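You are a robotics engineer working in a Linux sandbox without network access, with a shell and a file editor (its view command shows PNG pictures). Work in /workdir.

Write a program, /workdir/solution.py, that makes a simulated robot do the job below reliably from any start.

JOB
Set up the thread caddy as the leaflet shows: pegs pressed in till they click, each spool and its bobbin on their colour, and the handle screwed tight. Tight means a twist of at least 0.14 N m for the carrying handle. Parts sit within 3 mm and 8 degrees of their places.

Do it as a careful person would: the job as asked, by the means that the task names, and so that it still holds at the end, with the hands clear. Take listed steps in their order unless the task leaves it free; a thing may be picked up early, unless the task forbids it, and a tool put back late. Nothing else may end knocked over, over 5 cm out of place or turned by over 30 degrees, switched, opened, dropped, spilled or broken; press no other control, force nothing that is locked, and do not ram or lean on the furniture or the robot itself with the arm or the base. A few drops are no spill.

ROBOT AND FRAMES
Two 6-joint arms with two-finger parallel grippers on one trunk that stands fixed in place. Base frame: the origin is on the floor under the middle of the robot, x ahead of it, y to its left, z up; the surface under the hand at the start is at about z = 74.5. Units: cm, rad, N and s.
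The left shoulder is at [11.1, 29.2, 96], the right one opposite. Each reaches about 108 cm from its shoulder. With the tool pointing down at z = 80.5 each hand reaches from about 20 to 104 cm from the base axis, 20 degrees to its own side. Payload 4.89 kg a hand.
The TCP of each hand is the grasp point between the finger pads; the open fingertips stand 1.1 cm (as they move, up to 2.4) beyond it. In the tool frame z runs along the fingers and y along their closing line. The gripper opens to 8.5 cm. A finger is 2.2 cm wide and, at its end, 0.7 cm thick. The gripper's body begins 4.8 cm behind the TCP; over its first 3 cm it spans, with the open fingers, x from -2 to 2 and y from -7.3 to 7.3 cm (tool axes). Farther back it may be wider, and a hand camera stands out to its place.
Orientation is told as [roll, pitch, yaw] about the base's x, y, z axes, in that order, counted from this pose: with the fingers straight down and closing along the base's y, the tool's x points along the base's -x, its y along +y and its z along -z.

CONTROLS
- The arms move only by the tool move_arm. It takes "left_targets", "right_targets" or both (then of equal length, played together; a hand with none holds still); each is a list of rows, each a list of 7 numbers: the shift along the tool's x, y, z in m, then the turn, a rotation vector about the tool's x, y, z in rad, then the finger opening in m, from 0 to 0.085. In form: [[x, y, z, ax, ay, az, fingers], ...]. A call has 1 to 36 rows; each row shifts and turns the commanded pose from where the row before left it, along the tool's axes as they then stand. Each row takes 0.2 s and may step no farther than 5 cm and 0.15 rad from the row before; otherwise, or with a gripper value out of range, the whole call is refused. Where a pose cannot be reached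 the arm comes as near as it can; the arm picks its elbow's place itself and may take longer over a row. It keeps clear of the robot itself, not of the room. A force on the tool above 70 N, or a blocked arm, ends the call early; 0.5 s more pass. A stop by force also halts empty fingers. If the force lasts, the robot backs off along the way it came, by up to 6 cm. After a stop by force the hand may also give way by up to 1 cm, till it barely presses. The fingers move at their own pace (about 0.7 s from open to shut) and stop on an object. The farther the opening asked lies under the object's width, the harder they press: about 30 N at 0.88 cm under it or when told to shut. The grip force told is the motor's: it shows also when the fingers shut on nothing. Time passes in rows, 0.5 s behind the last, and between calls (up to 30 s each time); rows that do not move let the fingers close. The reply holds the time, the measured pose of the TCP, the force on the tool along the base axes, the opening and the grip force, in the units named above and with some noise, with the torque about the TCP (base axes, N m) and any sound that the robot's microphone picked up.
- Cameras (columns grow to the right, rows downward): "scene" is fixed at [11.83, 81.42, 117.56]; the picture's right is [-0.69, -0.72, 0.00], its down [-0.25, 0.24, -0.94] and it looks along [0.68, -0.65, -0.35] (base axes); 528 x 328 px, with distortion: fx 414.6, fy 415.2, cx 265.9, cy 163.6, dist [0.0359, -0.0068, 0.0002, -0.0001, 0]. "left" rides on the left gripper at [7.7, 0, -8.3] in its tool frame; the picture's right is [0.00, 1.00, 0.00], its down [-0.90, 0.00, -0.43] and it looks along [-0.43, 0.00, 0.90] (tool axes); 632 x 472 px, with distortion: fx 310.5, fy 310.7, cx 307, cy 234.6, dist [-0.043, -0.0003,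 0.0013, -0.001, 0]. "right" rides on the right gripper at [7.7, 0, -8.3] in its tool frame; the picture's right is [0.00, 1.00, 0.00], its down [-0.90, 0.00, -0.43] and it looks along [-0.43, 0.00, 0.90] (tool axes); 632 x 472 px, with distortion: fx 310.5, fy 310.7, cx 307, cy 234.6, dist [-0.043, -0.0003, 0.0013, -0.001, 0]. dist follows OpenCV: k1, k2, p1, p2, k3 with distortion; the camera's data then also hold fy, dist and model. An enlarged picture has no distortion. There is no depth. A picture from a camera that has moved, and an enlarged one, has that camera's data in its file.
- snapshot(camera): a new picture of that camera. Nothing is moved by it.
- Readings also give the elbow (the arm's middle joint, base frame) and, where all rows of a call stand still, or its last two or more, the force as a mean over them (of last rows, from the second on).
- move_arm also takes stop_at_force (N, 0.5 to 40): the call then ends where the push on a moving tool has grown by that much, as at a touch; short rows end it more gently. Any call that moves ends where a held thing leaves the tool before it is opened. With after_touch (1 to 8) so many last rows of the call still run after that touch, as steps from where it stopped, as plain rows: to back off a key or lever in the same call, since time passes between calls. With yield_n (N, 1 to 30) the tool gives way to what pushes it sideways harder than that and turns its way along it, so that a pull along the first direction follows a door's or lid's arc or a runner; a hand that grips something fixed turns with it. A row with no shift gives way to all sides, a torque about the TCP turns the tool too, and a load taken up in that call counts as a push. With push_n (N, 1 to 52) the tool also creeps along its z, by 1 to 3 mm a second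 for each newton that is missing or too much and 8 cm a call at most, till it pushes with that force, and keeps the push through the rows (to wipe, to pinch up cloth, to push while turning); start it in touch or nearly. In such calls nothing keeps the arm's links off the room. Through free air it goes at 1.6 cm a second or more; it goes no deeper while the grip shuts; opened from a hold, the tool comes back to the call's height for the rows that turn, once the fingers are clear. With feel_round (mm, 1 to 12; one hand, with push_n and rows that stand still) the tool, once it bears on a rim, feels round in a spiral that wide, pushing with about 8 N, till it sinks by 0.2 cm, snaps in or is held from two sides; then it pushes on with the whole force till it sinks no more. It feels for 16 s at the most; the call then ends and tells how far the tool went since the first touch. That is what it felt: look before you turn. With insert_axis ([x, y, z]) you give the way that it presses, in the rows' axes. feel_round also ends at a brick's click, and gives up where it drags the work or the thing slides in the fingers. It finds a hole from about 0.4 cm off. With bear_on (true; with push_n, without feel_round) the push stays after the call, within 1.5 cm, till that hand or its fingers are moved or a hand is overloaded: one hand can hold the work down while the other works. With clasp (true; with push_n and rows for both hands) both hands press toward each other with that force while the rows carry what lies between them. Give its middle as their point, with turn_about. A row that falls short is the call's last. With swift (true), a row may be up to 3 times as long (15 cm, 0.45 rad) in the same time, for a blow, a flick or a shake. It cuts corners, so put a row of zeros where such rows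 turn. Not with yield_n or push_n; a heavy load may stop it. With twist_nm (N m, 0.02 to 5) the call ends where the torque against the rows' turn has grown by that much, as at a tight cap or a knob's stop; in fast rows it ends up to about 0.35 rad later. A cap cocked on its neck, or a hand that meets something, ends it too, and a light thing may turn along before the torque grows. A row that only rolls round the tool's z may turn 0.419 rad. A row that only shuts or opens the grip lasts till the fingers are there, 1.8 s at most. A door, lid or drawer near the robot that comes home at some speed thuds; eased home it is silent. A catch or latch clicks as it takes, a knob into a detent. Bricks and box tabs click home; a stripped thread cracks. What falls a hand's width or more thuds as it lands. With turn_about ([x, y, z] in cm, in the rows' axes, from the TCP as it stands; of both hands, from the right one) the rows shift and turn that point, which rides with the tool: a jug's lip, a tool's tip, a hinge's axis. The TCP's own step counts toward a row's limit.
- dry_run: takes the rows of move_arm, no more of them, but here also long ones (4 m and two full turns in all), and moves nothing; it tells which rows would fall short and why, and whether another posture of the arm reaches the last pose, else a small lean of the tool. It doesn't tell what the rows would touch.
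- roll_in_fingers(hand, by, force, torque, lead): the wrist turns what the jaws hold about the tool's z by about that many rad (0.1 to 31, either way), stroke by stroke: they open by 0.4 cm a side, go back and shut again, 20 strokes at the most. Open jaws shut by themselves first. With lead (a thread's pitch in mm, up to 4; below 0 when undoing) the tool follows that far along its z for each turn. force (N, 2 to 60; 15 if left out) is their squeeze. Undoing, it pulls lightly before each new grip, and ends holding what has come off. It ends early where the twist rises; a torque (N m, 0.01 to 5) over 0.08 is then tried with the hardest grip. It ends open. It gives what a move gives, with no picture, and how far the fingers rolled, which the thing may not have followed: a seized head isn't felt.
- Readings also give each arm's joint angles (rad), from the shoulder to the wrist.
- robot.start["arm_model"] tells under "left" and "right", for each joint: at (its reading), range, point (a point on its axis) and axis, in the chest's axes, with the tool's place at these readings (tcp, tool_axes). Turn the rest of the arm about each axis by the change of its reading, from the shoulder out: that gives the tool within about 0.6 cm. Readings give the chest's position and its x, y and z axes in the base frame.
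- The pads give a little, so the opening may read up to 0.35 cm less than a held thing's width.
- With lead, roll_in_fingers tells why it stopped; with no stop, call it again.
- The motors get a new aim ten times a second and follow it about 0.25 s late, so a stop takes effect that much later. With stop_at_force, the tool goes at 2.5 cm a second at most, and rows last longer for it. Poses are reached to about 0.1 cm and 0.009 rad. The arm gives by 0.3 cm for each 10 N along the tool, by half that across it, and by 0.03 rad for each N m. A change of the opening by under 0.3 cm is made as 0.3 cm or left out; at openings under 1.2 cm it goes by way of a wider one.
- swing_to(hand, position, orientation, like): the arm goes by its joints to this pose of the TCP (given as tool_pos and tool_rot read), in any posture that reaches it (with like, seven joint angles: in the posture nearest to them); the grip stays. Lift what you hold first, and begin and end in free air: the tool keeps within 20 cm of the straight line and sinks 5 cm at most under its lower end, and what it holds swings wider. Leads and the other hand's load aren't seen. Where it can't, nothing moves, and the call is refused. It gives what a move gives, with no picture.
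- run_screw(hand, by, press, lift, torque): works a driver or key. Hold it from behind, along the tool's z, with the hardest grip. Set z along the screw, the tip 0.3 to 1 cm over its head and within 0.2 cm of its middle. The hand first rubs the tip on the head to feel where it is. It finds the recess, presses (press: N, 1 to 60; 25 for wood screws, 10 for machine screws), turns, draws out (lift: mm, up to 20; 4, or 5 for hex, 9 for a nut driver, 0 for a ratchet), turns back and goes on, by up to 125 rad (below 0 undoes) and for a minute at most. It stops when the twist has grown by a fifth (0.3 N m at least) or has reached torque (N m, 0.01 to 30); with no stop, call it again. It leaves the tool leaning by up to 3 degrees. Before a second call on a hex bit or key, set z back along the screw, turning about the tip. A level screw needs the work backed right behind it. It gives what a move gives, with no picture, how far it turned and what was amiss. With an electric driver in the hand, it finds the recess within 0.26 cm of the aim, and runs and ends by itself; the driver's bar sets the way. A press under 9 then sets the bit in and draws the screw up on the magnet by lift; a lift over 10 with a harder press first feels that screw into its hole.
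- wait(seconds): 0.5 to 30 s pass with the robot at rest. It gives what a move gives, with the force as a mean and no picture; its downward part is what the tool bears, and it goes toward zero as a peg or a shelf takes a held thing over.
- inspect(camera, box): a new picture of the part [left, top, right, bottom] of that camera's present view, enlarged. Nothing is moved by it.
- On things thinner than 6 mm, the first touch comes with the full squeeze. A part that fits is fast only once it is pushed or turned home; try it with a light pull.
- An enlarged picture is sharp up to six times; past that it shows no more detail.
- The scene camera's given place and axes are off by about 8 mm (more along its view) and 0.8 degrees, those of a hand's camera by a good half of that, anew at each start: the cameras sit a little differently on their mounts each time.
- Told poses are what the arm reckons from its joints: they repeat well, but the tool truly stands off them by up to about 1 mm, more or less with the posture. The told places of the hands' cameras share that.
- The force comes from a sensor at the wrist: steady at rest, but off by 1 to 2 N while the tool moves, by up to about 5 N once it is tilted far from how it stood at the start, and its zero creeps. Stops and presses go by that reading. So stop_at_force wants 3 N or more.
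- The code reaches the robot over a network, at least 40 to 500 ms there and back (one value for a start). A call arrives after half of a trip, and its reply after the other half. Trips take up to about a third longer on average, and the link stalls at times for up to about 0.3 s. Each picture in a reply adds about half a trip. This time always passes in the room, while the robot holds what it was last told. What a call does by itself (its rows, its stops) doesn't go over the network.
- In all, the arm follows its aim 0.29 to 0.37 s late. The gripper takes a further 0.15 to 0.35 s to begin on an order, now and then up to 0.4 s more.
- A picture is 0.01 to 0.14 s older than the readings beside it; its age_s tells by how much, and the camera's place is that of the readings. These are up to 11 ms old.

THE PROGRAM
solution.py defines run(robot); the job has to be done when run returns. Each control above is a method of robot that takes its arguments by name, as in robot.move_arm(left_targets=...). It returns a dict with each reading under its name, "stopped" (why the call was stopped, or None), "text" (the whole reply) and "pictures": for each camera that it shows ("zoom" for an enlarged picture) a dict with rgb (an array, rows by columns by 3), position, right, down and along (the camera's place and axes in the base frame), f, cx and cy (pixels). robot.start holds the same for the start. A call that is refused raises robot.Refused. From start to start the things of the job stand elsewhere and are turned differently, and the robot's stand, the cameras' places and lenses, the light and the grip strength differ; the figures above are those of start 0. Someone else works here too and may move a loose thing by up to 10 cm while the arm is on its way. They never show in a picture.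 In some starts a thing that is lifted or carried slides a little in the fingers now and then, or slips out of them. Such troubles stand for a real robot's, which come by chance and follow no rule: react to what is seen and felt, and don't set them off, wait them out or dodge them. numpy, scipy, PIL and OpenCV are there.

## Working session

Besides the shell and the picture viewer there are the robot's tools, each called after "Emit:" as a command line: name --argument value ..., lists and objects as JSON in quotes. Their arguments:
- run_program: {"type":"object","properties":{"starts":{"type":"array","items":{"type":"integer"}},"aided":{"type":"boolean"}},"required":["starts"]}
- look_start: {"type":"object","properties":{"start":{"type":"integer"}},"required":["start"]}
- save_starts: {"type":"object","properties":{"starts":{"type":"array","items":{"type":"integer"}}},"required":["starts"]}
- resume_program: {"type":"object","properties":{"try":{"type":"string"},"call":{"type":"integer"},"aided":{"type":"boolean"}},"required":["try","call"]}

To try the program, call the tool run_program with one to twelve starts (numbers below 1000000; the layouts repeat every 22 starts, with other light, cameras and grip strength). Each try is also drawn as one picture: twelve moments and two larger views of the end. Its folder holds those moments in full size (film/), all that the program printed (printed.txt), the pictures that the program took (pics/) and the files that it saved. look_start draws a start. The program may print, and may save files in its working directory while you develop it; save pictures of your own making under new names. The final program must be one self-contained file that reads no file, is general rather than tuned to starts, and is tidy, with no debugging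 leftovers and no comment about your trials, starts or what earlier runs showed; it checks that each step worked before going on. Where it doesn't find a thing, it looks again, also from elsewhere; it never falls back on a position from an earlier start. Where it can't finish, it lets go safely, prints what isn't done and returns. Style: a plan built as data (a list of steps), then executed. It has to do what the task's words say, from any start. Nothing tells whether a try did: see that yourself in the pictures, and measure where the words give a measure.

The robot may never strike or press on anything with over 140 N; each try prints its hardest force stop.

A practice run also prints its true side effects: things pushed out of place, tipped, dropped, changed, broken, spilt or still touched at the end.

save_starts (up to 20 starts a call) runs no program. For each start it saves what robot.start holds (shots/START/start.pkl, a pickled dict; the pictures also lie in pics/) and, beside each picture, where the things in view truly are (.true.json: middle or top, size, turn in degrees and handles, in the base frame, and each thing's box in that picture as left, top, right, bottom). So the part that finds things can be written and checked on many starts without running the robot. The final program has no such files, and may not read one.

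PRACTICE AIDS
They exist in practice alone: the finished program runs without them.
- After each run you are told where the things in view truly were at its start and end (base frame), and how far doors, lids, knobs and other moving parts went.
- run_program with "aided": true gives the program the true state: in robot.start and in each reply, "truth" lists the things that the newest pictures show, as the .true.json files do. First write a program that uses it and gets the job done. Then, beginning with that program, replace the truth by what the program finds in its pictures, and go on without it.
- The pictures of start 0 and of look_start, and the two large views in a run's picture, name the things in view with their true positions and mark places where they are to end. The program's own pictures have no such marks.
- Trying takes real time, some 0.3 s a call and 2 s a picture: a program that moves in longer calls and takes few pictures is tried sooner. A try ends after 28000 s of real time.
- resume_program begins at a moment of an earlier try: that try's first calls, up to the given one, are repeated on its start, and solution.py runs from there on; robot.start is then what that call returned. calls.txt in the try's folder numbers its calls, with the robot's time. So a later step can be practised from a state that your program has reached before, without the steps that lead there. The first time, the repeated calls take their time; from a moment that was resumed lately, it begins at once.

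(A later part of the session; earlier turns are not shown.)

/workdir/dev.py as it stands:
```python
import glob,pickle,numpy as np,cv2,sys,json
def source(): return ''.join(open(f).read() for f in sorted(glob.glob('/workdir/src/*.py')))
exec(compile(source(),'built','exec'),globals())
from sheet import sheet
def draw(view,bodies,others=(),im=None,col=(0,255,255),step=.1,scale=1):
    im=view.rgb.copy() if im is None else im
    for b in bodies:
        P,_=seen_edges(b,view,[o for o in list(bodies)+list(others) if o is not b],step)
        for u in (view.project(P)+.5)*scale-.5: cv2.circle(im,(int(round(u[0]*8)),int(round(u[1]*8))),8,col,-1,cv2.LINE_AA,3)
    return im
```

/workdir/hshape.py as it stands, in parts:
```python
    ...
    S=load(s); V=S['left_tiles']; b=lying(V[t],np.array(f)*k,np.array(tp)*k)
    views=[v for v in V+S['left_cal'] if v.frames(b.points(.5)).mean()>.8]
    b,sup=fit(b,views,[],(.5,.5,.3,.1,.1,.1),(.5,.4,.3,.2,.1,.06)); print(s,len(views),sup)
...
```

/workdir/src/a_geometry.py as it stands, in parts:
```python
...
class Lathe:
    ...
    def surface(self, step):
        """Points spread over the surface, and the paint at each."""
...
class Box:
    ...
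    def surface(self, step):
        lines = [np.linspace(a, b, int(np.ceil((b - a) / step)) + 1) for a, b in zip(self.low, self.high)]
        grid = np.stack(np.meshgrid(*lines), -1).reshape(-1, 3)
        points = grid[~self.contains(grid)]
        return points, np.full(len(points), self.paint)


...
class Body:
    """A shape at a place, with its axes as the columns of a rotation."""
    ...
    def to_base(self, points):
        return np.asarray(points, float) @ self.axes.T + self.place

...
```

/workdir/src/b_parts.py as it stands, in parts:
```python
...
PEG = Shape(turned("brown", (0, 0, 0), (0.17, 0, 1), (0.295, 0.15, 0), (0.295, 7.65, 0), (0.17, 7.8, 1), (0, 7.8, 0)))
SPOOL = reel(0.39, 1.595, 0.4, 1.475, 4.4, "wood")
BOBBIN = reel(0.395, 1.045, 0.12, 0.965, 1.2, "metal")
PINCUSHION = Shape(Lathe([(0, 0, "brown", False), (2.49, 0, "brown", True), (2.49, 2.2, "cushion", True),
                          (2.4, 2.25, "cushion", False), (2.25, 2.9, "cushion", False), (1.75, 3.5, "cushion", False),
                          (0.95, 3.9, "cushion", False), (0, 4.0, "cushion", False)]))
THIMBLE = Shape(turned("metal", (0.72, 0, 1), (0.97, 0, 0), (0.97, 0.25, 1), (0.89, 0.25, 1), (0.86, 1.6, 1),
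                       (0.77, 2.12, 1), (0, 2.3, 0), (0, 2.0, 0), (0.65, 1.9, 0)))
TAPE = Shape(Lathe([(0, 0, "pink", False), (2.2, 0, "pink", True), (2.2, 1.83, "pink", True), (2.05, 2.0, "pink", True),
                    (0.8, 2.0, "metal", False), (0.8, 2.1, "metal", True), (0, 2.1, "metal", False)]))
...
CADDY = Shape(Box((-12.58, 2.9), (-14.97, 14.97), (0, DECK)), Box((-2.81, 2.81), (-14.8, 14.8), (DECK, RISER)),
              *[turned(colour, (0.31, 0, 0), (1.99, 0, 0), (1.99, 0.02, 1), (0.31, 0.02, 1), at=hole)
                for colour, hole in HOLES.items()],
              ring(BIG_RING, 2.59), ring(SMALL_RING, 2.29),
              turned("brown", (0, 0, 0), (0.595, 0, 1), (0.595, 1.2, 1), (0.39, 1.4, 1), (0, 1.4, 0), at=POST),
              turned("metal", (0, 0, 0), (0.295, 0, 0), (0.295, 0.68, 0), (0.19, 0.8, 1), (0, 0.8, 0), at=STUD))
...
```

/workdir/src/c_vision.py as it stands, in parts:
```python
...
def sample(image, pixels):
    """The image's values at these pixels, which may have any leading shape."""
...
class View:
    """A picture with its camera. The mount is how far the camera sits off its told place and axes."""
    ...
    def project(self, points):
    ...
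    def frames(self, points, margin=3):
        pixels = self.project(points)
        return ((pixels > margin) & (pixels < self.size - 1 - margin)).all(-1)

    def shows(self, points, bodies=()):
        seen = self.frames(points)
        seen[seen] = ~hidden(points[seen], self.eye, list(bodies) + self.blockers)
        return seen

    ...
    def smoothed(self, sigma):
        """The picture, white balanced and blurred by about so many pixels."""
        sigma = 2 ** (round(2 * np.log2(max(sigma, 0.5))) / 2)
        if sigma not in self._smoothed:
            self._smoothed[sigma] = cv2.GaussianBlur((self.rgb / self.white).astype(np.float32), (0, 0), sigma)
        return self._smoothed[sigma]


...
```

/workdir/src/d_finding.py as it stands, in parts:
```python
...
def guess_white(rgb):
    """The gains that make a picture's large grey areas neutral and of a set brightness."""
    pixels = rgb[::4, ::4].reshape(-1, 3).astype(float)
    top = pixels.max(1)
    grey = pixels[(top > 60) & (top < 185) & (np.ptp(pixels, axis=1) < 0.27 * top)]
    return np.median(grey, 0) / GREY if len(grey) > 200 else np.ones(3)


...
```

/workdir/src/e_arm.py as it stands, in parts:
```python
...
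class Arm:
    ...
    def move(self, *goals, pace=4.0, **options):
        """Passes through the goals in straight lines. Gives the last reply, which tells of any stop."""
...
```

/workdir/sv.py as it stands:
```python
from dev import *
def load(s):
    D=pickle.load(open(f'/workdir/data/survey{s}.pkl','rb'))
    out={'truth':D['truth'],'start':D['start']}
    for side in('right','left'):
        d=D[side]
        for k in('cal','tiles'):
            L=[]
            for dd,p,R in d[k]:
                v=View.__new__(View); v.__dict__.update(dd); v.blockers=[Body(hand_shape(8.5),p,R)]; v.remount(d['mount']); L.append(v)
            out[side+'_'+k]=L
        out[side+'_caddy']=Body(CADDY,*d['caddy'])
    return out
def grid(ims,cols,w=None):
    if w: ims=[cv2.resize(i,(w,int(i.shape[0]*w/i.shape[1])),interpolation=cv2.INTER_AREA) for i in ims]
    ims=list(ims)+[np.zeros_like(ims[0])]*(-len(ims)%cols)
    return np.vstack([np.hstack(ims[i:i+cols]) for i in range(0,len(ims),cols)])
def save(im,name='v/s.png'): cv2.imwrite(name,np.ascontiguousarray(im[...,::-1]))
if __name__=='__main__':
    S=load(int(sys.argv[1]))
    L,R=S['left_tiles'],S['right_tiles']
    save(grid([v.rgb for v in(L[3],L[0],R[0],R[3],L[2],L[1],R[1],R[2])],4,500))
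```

View /workdir/v/s.png

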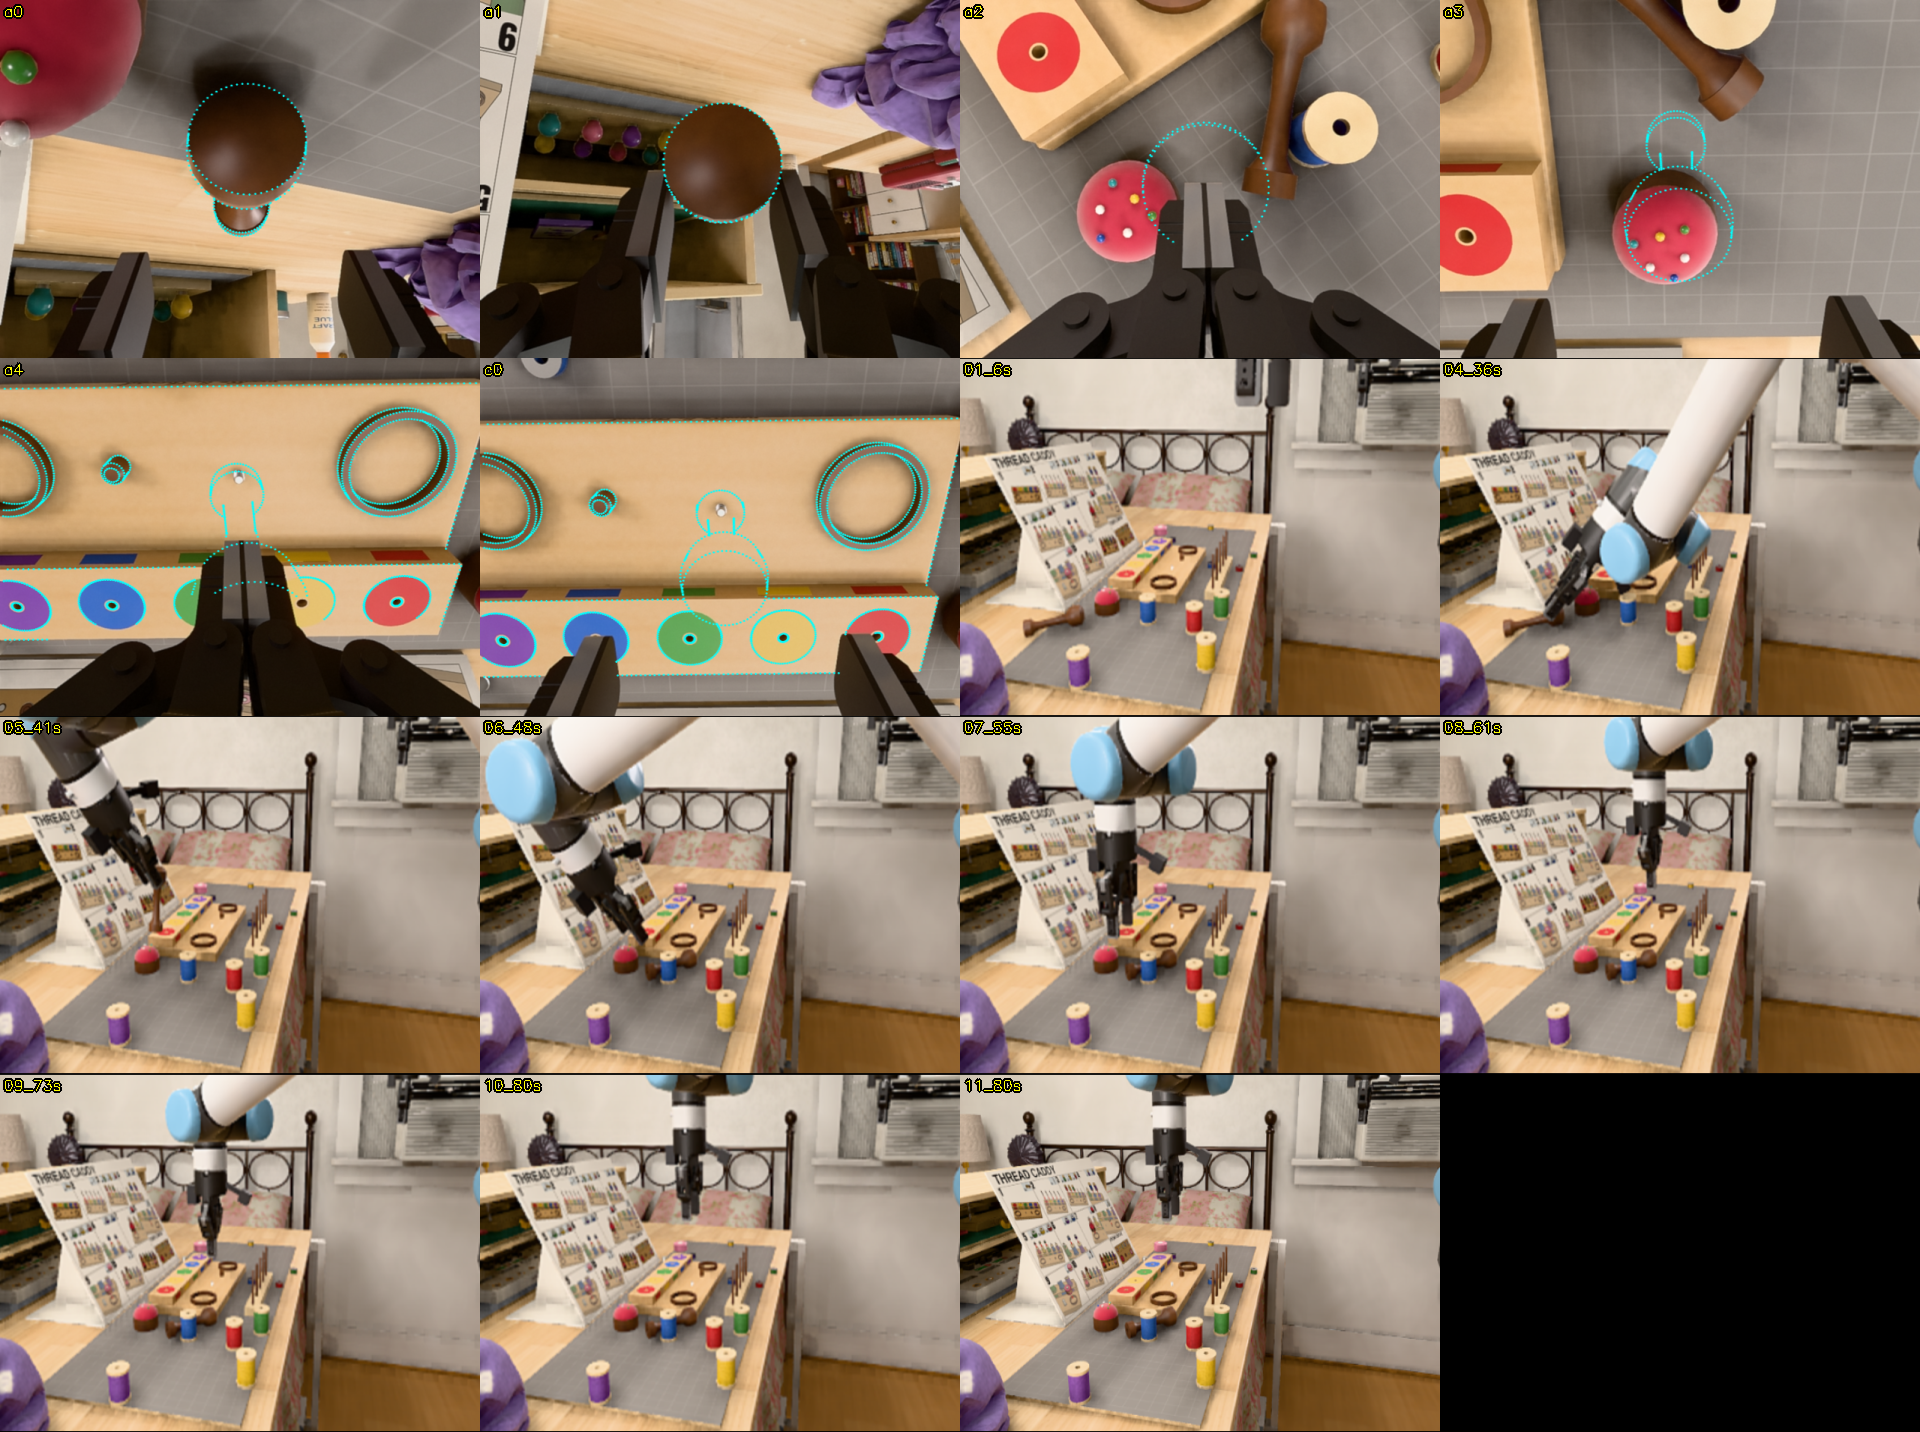

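```bash
cd /workdir
cat > cstat.py <<'EOF'
from sv import *
import collections
SH={'spool':SPOOL,'bobbin':BOBBIN,'pincushion':PINCUSHION,'thimble':THIMBLE,'tape':TAPE,'peg':PEG}
def truth_bodies(S):
    out=[]
    for t in S['truth']:
        k=[k for k in SH if k in t['name']][-1]; sh=SH[k]; col=t['name'].split()[0] if k in('spool','bobbin') else ''
        out.append((k,Body(sh,np.array(t['centre'])-Z*sh.height/2,np.eye(3),col),t.get('tilt',0)))
    return out
if __name__=='__main__':
    St=collections.defaultdict(list)
    for s in range(22):
        S=load(s); TB=truth_bodies(S)
        for side in('left','right'):
            c=S[side+'_caddy']; W=[guess_white(v.rgb) for v in S[side+'_cal']+S[side+'_tiles']]
            if s<4: print(s,side,np.round(W,2).tolist())
            w=np.median(W[:4],0)
            for v in S[side+'_tiles']:
                v.white=w; im=v.smoothed(1); hsv=cv2.cvtColor(im,cv2.COLOR_RGB2HSV)
                def add(name,P,others):
                    ok=v.shows(P,others)
                    if ok.sum()>8:
                        px=np.median(sample(im,v.project(P[ok])),0); St[name].append(cv2.cvtColor(px[None,None],cv2.COLOR_RGB2HSV)[0,0])
                for k,b,tilt in TB:
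                    if tilt>3: continue
                    P,pa=b.shape.surface(.12); P=b.to_base(P)
                    for p in set(pa): add(f'{k} {b.colour if p=="thread" else p}',P[pa==p],[b,c])
                P,pa=CADDY.surface(.3)
                for p in set(pa): add(f'caddy {p}',c.to_base(P[pa==p]),[c])
                for y in(-47,-35,35): 
                    g=np.stack(np.meshgrid(np.arange(-20,5,2.),[y-1,y,y+1],[0]),-1).reshape(-1,3); add('table' if y==-47 else 'mat',c.to_base(g),[])
    for k in sorted(St):
        A=np.array(St[k]); A[:,0]=np.where(A[:,0]>300,A[:,0]-360,A[:,0]); q=np.percentile(A,[1,10,50,90,99],axis=0)
        print(f'{k:20s}',len(A),'H',q[:,0].round().astype(int),'S',q[:,1].round(2),'V',q[:,2].round().astype(int))
EOF
python cstat.py
```

```text
0 left [[1.02, 1.02, 0.94], [1.06, 1.05, 0.98], [1.11, 1.11, 1.03], [1.1, 1.1, 1.02], [0.99, 1.0, 0.93], [1.08, 1.08, 1.02], [1.13, 1.14, 1.08], [1.06, 1.07, 1.01]]
0 right [[1.03, 1.0, 0.93], [1.02, 0.99, 0.93], [1.06, 1.02, 0.96], [0.98, 0.96, 0.9], [0.93, 0.92, 0.86], [0.93, 0.91, 0.85], [0.89, 0.88, 0.82], [0.95, 0.93, 0.88]]
1 left [[1.02, 1.08, 1.03], [1.11, 1.18, 1.12], [1.15, 1.23, 1.17], [1.18, 1.26, 1.21], [1.02, 1.09, 1.05], [1.06, 1.13, 1.09], [1.08, 1.18, 1.13], [1.1, 1.18, 1.14]]
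1 right [[1.15, 1.04, 0.91], [1.15, 1.05, 0.91], [1.26, 1.14, 0.99], [1.29, 1.18, 1.02], [1.2, 1.09, 0.95], [1.17, 1.07, 0.93], [1.12, 1.02, 0.89], [1.14, 1.04, 0.91]]
2 left [[0.94, 0.97, 0.94], [0.93, 0.96, 0.93], [0.99, 1.02, 0.99], [0.93, 0.97, 0.96], [0.92, 0.95, 0.94], [0.91, 0.94, 0.94], [0.93, 0.98, 0.98], [0.86, 0.89, 0.88]]
2 right [[0.88, 0.82, 0.78], [0.94, 0.88, 0.84], [0.91, 0.85, 0.81], [0.98, 0.91, 0.87], [0.91, 0.85, 0.81], [0.84, 0.79, 0.76], [0.96, 0.9, 0.86], [0.98, 0.92, 0.88]]
3 left [[1.1, 1.05, 0.98], [1.02, 0.98, 0.92], [1.19, 1.15, 1.08], [1.25, 1.21, 1.14], [1.19, 1.15, 1.08], [1.22, 1.18, 1.12], [1.18, 1.15, 1.08], [1.15, 1.12, 1.05]]
3 right [[1.18, 1.14, 1.1], [1.2, 1.16, 1.11], [1.15, 1.11, 1.06], [1.12, 1.08, 1.04], [1.17, 1.13, 1.1], [1.21, 1.18, 1.13], [1.01, 0.98, 0.95], [1.04, 1.01, 0.98]]
bobbin blue          40 H [ 61 215 220 223 239] S [0.08 0.19 0.42 0.71 0.73] V [ 67  77  94 111 179]
bobbin green         37 H [ 84 104 118 141 190] S [0.07 0.14 0.35 0.51 0.55] V [ 49  56  72 115 162]
bobbin hole          204 H [-39   5 205 249 270] S [0.02 0.03 0.1  0.32 0.66] V [ 34  53  88 138 187]
bobbin metal         223 H [-39  71 205 223 279] S [0.   0.01 0.05 0.13 0.25] V [ 75 124 168 232 279]
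bobbin purple        68 H [192 235 263 274 278] S [0.04 0.15 0.4  0.56 0.64] V [ 54  61  79 117 150]
bobbin red           41 H [-29  -6   1   9 288] S [0.03 0.13 0.42 0.72 0.75] V [ 73  82  98 121 138]
bobbin yellow        35 H [ 44  45  48  52 191] S [0.04 0.19 0.46 0.69 0.78] V [ 72  85 110 141 148]
caddy blue           87 H [217 217 219 221 223] S [0.5  0.62 0.69 0.76 0.79] V [161 177 194 210 224]
caddy brown          88 H [25 26 29 30 30] S [0.4  0.43 0.51 0.6  0.63] V [ 89  98 106 114 122]
caddy green          88 H [ 98 118 122 125 128] S [0.39 0.4  0.46 0.52 0.56] V [125 143 157 170 176]
caddy metal          80 H [ 3 21 34 48 64] S [0.03 0.05 0.12 0.2  0.23] V [138 148 171 190 205]
caddy purple         56 H [263 265 266 278 283] S [0.33 0.4  0.52 0.55 0.57] V [139 161 175 188 199]
caddy red            63 H [-3 -2  0  8 11] S [0.47 0.54 0.67 0.74 0.78] V [165 179 194 210 213]
caddy wood           132 H [34 35 37 39 44] S [0.23 0.28 0.38 0.56 0.66] V [ 80 112 175 194 206]
caddy yellow         88 H [46 47 48 50 58] S [0.41 0.47 0.63 0.77 0.81] V [184 197 223 247 257]
mat                  132 H [-41  63 207 234 262] S [0.   0.01 0.01 0.04 0.06] V [102 110 122 133 144]
peg brown            110 H [26 27 32 38 40] S [0.25 0.32 0.42 0.51 0.57] V [ 72  87  97 119 141]
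pincushion brown     67 H [21 23 28 30 37] S [0.18 0.36 0.69 0.84 0.87] V [ 35  43  52  63 144]
pincushion cushion   52 H [-12 -12 -10  -9  -7] S [0.52 0.55 0.63 0.8  0.84] V [108 123 153 177 186]
spool blue           44 H [210 212 216 220 225] S [0.42 0.6  0.73 0.82 0.86] V [ 69  79  98 116 149]
spool green          46 H [ 82  96 106 114 119] S [0.46 0.51 0.61 0.75 0.78] V [ 56  64  77  94 127]
spool hole           198 H [17 32 40 48 56] S [0.12 0.21 0.3  0.4  0.54] V [ 41  71 105 140 168]
spool purple         50 H [270 273 277 285 290] S [0.37 0.46 0.61 0.72 0.76] V [ 57  71  84 100 124]
spool red            46 H [-2  0  4  8 11] S [0.69 0.73 0.83 0.89 0.94] V [ 73  85 102 120 134]
spool wood           228 H [29 39 43 49 66] S [0.11 0.15 0.2  0.25 0.39] V [ 65 139 211 232 244]
spool yellow         33 H [46 47 49 50 51] S [0.68 0.75 0.83 0.89 0.92] V [ 97 104 120 141 152]
table                44 H [35 36 37 37 38] S [0.31 0.32 0.33 0.35 0.35] V [164 174 193 211 217]
tape metal           60 H [-40 -24 215 252 279] S [0.02 0.03 0.05 0.13 0.21] V [185 204 228 252 267]
tape pink            78 H [-28 -26 -21  -5  10] S [0.23 0.26 0.33 0.4  0.45] V [ 83 108 164 192 206]
thimble metal        66 H [  9  36  49 142 215] S [0.01 0.01 0.04 0.09 0.12] V [ 70  77  91 102 115]
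```

```bash
cd /workdir && cat > sweep.py <<'EOF'
from sv import *
import matplotlib; matplotlib.use('Agg'); import matplotlib.pyplot as plt
acc=None
xs=np.arange(-6,30,.15); ys=np.arange(-30,75,.15); G=np.stack(np.meshgrid(xs,ys,indexing='ij'),-1); hs=np.arange(-.7,26,.4)
num=np.zeros((len(hs),)+G.shape[:2],np.float32); 
V=[]
for s in (0,5,9,12,13,18,21):
    S=load(s); c=S['left_caddy']
    for v in S['left_cal']+S['left_tiles']+[View(S['start']['pictures']['left'],blockers=[])]:
        g=cv2.cvtColor(v.rgb,cv2.COLOR_RGB2GRAY).astype(np.float32); V.append((v,c,g))
for k,h in enumerate(hs):
    tot=0;sq=0;n=0
    for v,c,g in V:
        P=c.to_base(np.dstack([G,np.full(G.shape[:2],h)])); ok=v.frames(P); im=sample(g,v.project(P))
        im=cv2.GaussianBlur(im,(0,0),1); d=im-cv2.GaussianBlur(im,(0,0),5); d=d/np.sqrt(cv2.GaussianBlur(d*d,(0,0),5)+4)*ok
        tot=tot+d; sq=sq+d*d; n=n+ok
    num[k]=cv2.GaussianBlur(((tot**2-sq)/np.maximum(n*(n-1),6)).astype(np.float32),(0,0),4)
H=np.where(num.max(0)>.08,hs[num.argmax(0)],np.nan)
f,ax=plt.subplots(2,1,figsize=(16,11)); m=ax[0].imshow(H,extent=(ys[0],ys[-1],xs[-1],xs[0]),cmap='turbo',vmin=-1,vmax=20); plt.colorbar(m)
for y in(0,10): ax[1].plot(xs,H[:,np.argmin(abs(ys-y))],'.',label=f'y={y}')
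for x in(4,8,12): ax[1].plot(ys[ys>42]-42,H[np.argmin(abs(xs-x)),ys>42],'.',label=f'x={x} (y-42)')
ax[1].legend(); ax[1].grid(); plt.savefig('v/s.png',dpi=80,bbox_inches='tight')
EOF
python -c "import matplotlib" && time python sweep.py
```

```text
Traceback (most recent call last):
  File "<string>", line 1, in <module>
    import matplotlib
ModuleNotFoundError: No module named 'matplotlib'
```

```bash
cd /workdir && sed -i '/matplotlib/d;/plt\./d;/ax\[1\]/d' sweep.py && cat >> sweep.py <<'EOF'
im=cv2.applyColorMap((np.nan_to_num((H+1)/21*255).clip(0,255)).astype(np.uint8),cv2.COLORMAP_TURBO); im[np.isnan(H)]=0
cv2.imwrite('v/s.png',cv2.resize(im,None,fx=2,fy=2,interpolation=0))
np.set_printoptions(precision=1,suppress=True,linewidth=200)
print('x',xs[90::7])
for y in(0,10,-10): print(y,H[90::7,np.argmin(abs(ys-y))])
j=np.argmin(abs(ys-44)); print('y',ys[j::7][:20])
for x in(0,2,4,6,8,10,12,14,16): print(x,H[np.argmin(abs(xs-x)),j::7][:20])
EOF
time python sweep.py
```

```text
x [ 7.5  8.6  9.6 10.7 11.7 12.8 13.8 14.9 15.9 17.  18.  19.1 20.1 21.2 22.2 23.3 24.3 25.4 26.4 27.5 28.5 29.6]
0 [ 1.7  0.5 -0.7  3.3  4.5  3.7  7.7  9.7 10.9 11.3 14.5 13.7 13.3 12.9 12.5 12.1 11.7 11.3  9.7  9.3  8.9  8.9]
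10 [ 1.7  0.5 -0.7 -0.7  3.3  7.7  6.9  6.1  5.3  4.1 14.5 13.7  6.5  6.1  4.9  4.5 14.9 14.5 13.7 13.3 12.9 12.5]
-10 [ 1.7  0.5 -0.7  3.3  3.3  8.9  7.7  7.3 10.1  9.7  0.1 10.9 10.5  4.1  3.3  2.5  9.7  9.3  8.9  8.1  7.7  7.3]
y [43.9 45.  46.  47.1 48.1 49.2 50.2 51.3 52.3 53.4 54.4 55.5 56.5 57.6 58.6 59.7 60.7 61.8 62.8 63.9]
0 [ 0.9 15.7 15.3 -0.7  2.9  2.1  2.1  1.7  1.7  1.7  1.7  1.3  6.9  2.1  2.1 -0.7 -0.7 -0.7  1.3  1.7]
2 [-0.3 -0.7 -0.7 -0.7  1.3  0.9  4.5  4.1  3.3  9.3  8.1  7.7 10.1  8.9  4.5  8.1  7.7  6.9 -0.3  0.5]
4 [-0.3 -0.7  5.7 -0.3 -0.7 14.9  2.1  1.7  1.3 14.1  9.3  8.9  4.5  8.1  7.7  1.7  1.7  9.7  9.3 -0.7]
6 [-0.3 -0.7 -0.7 20.5 20.1 20.1  2.5 13.7 10.9 13.3 12.5 11.3  3.3  6.1  5.7  4.9 -0.3 -0.7 19.7 19.3]
8 [-0.3 -0.3 -0.7  2.1  4.1 19.3 19.3 10.5 10.1 20.1 11.3 10.9  9.7  1.3  0.9 -0.7  7.7  0.1 -0.7 18.9]
10 [-0.7 -0.7 -0.7 -0.3  2.1  1.7  6.1  6.9  0.9  2.1 -0.7  9.3  8.9  8.1  6.5  5.7  4.5  6.5  0.1  8.1]
12 [ 2.1  1.7  0.5 10.5  5.3  4.9 15.7 -0.7  5.3  6.9  5.7  4.9  3.3  6.9  6.5 -0.7  3.7  2.9  1.7  0.9]
14 [ 0.5  0.5  0.5  0.1  0.1 -0.3  3.7  3.3 17.7 16.9  2.9  0.1  0.5  5.7  5.3  4.1  4.1  2.1  1.3  0.1]
16 [-0.7  1.3 -0.7  2.5  3.3  4.5 16.1  6.5  6.1  2.9 15.7  1.3  1.3  1.3 -0.7  3.3  2.5  3.3  3.3 -0.7]
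real	2m39.518s
user	2m24.575s
sys	0m18.761s
```

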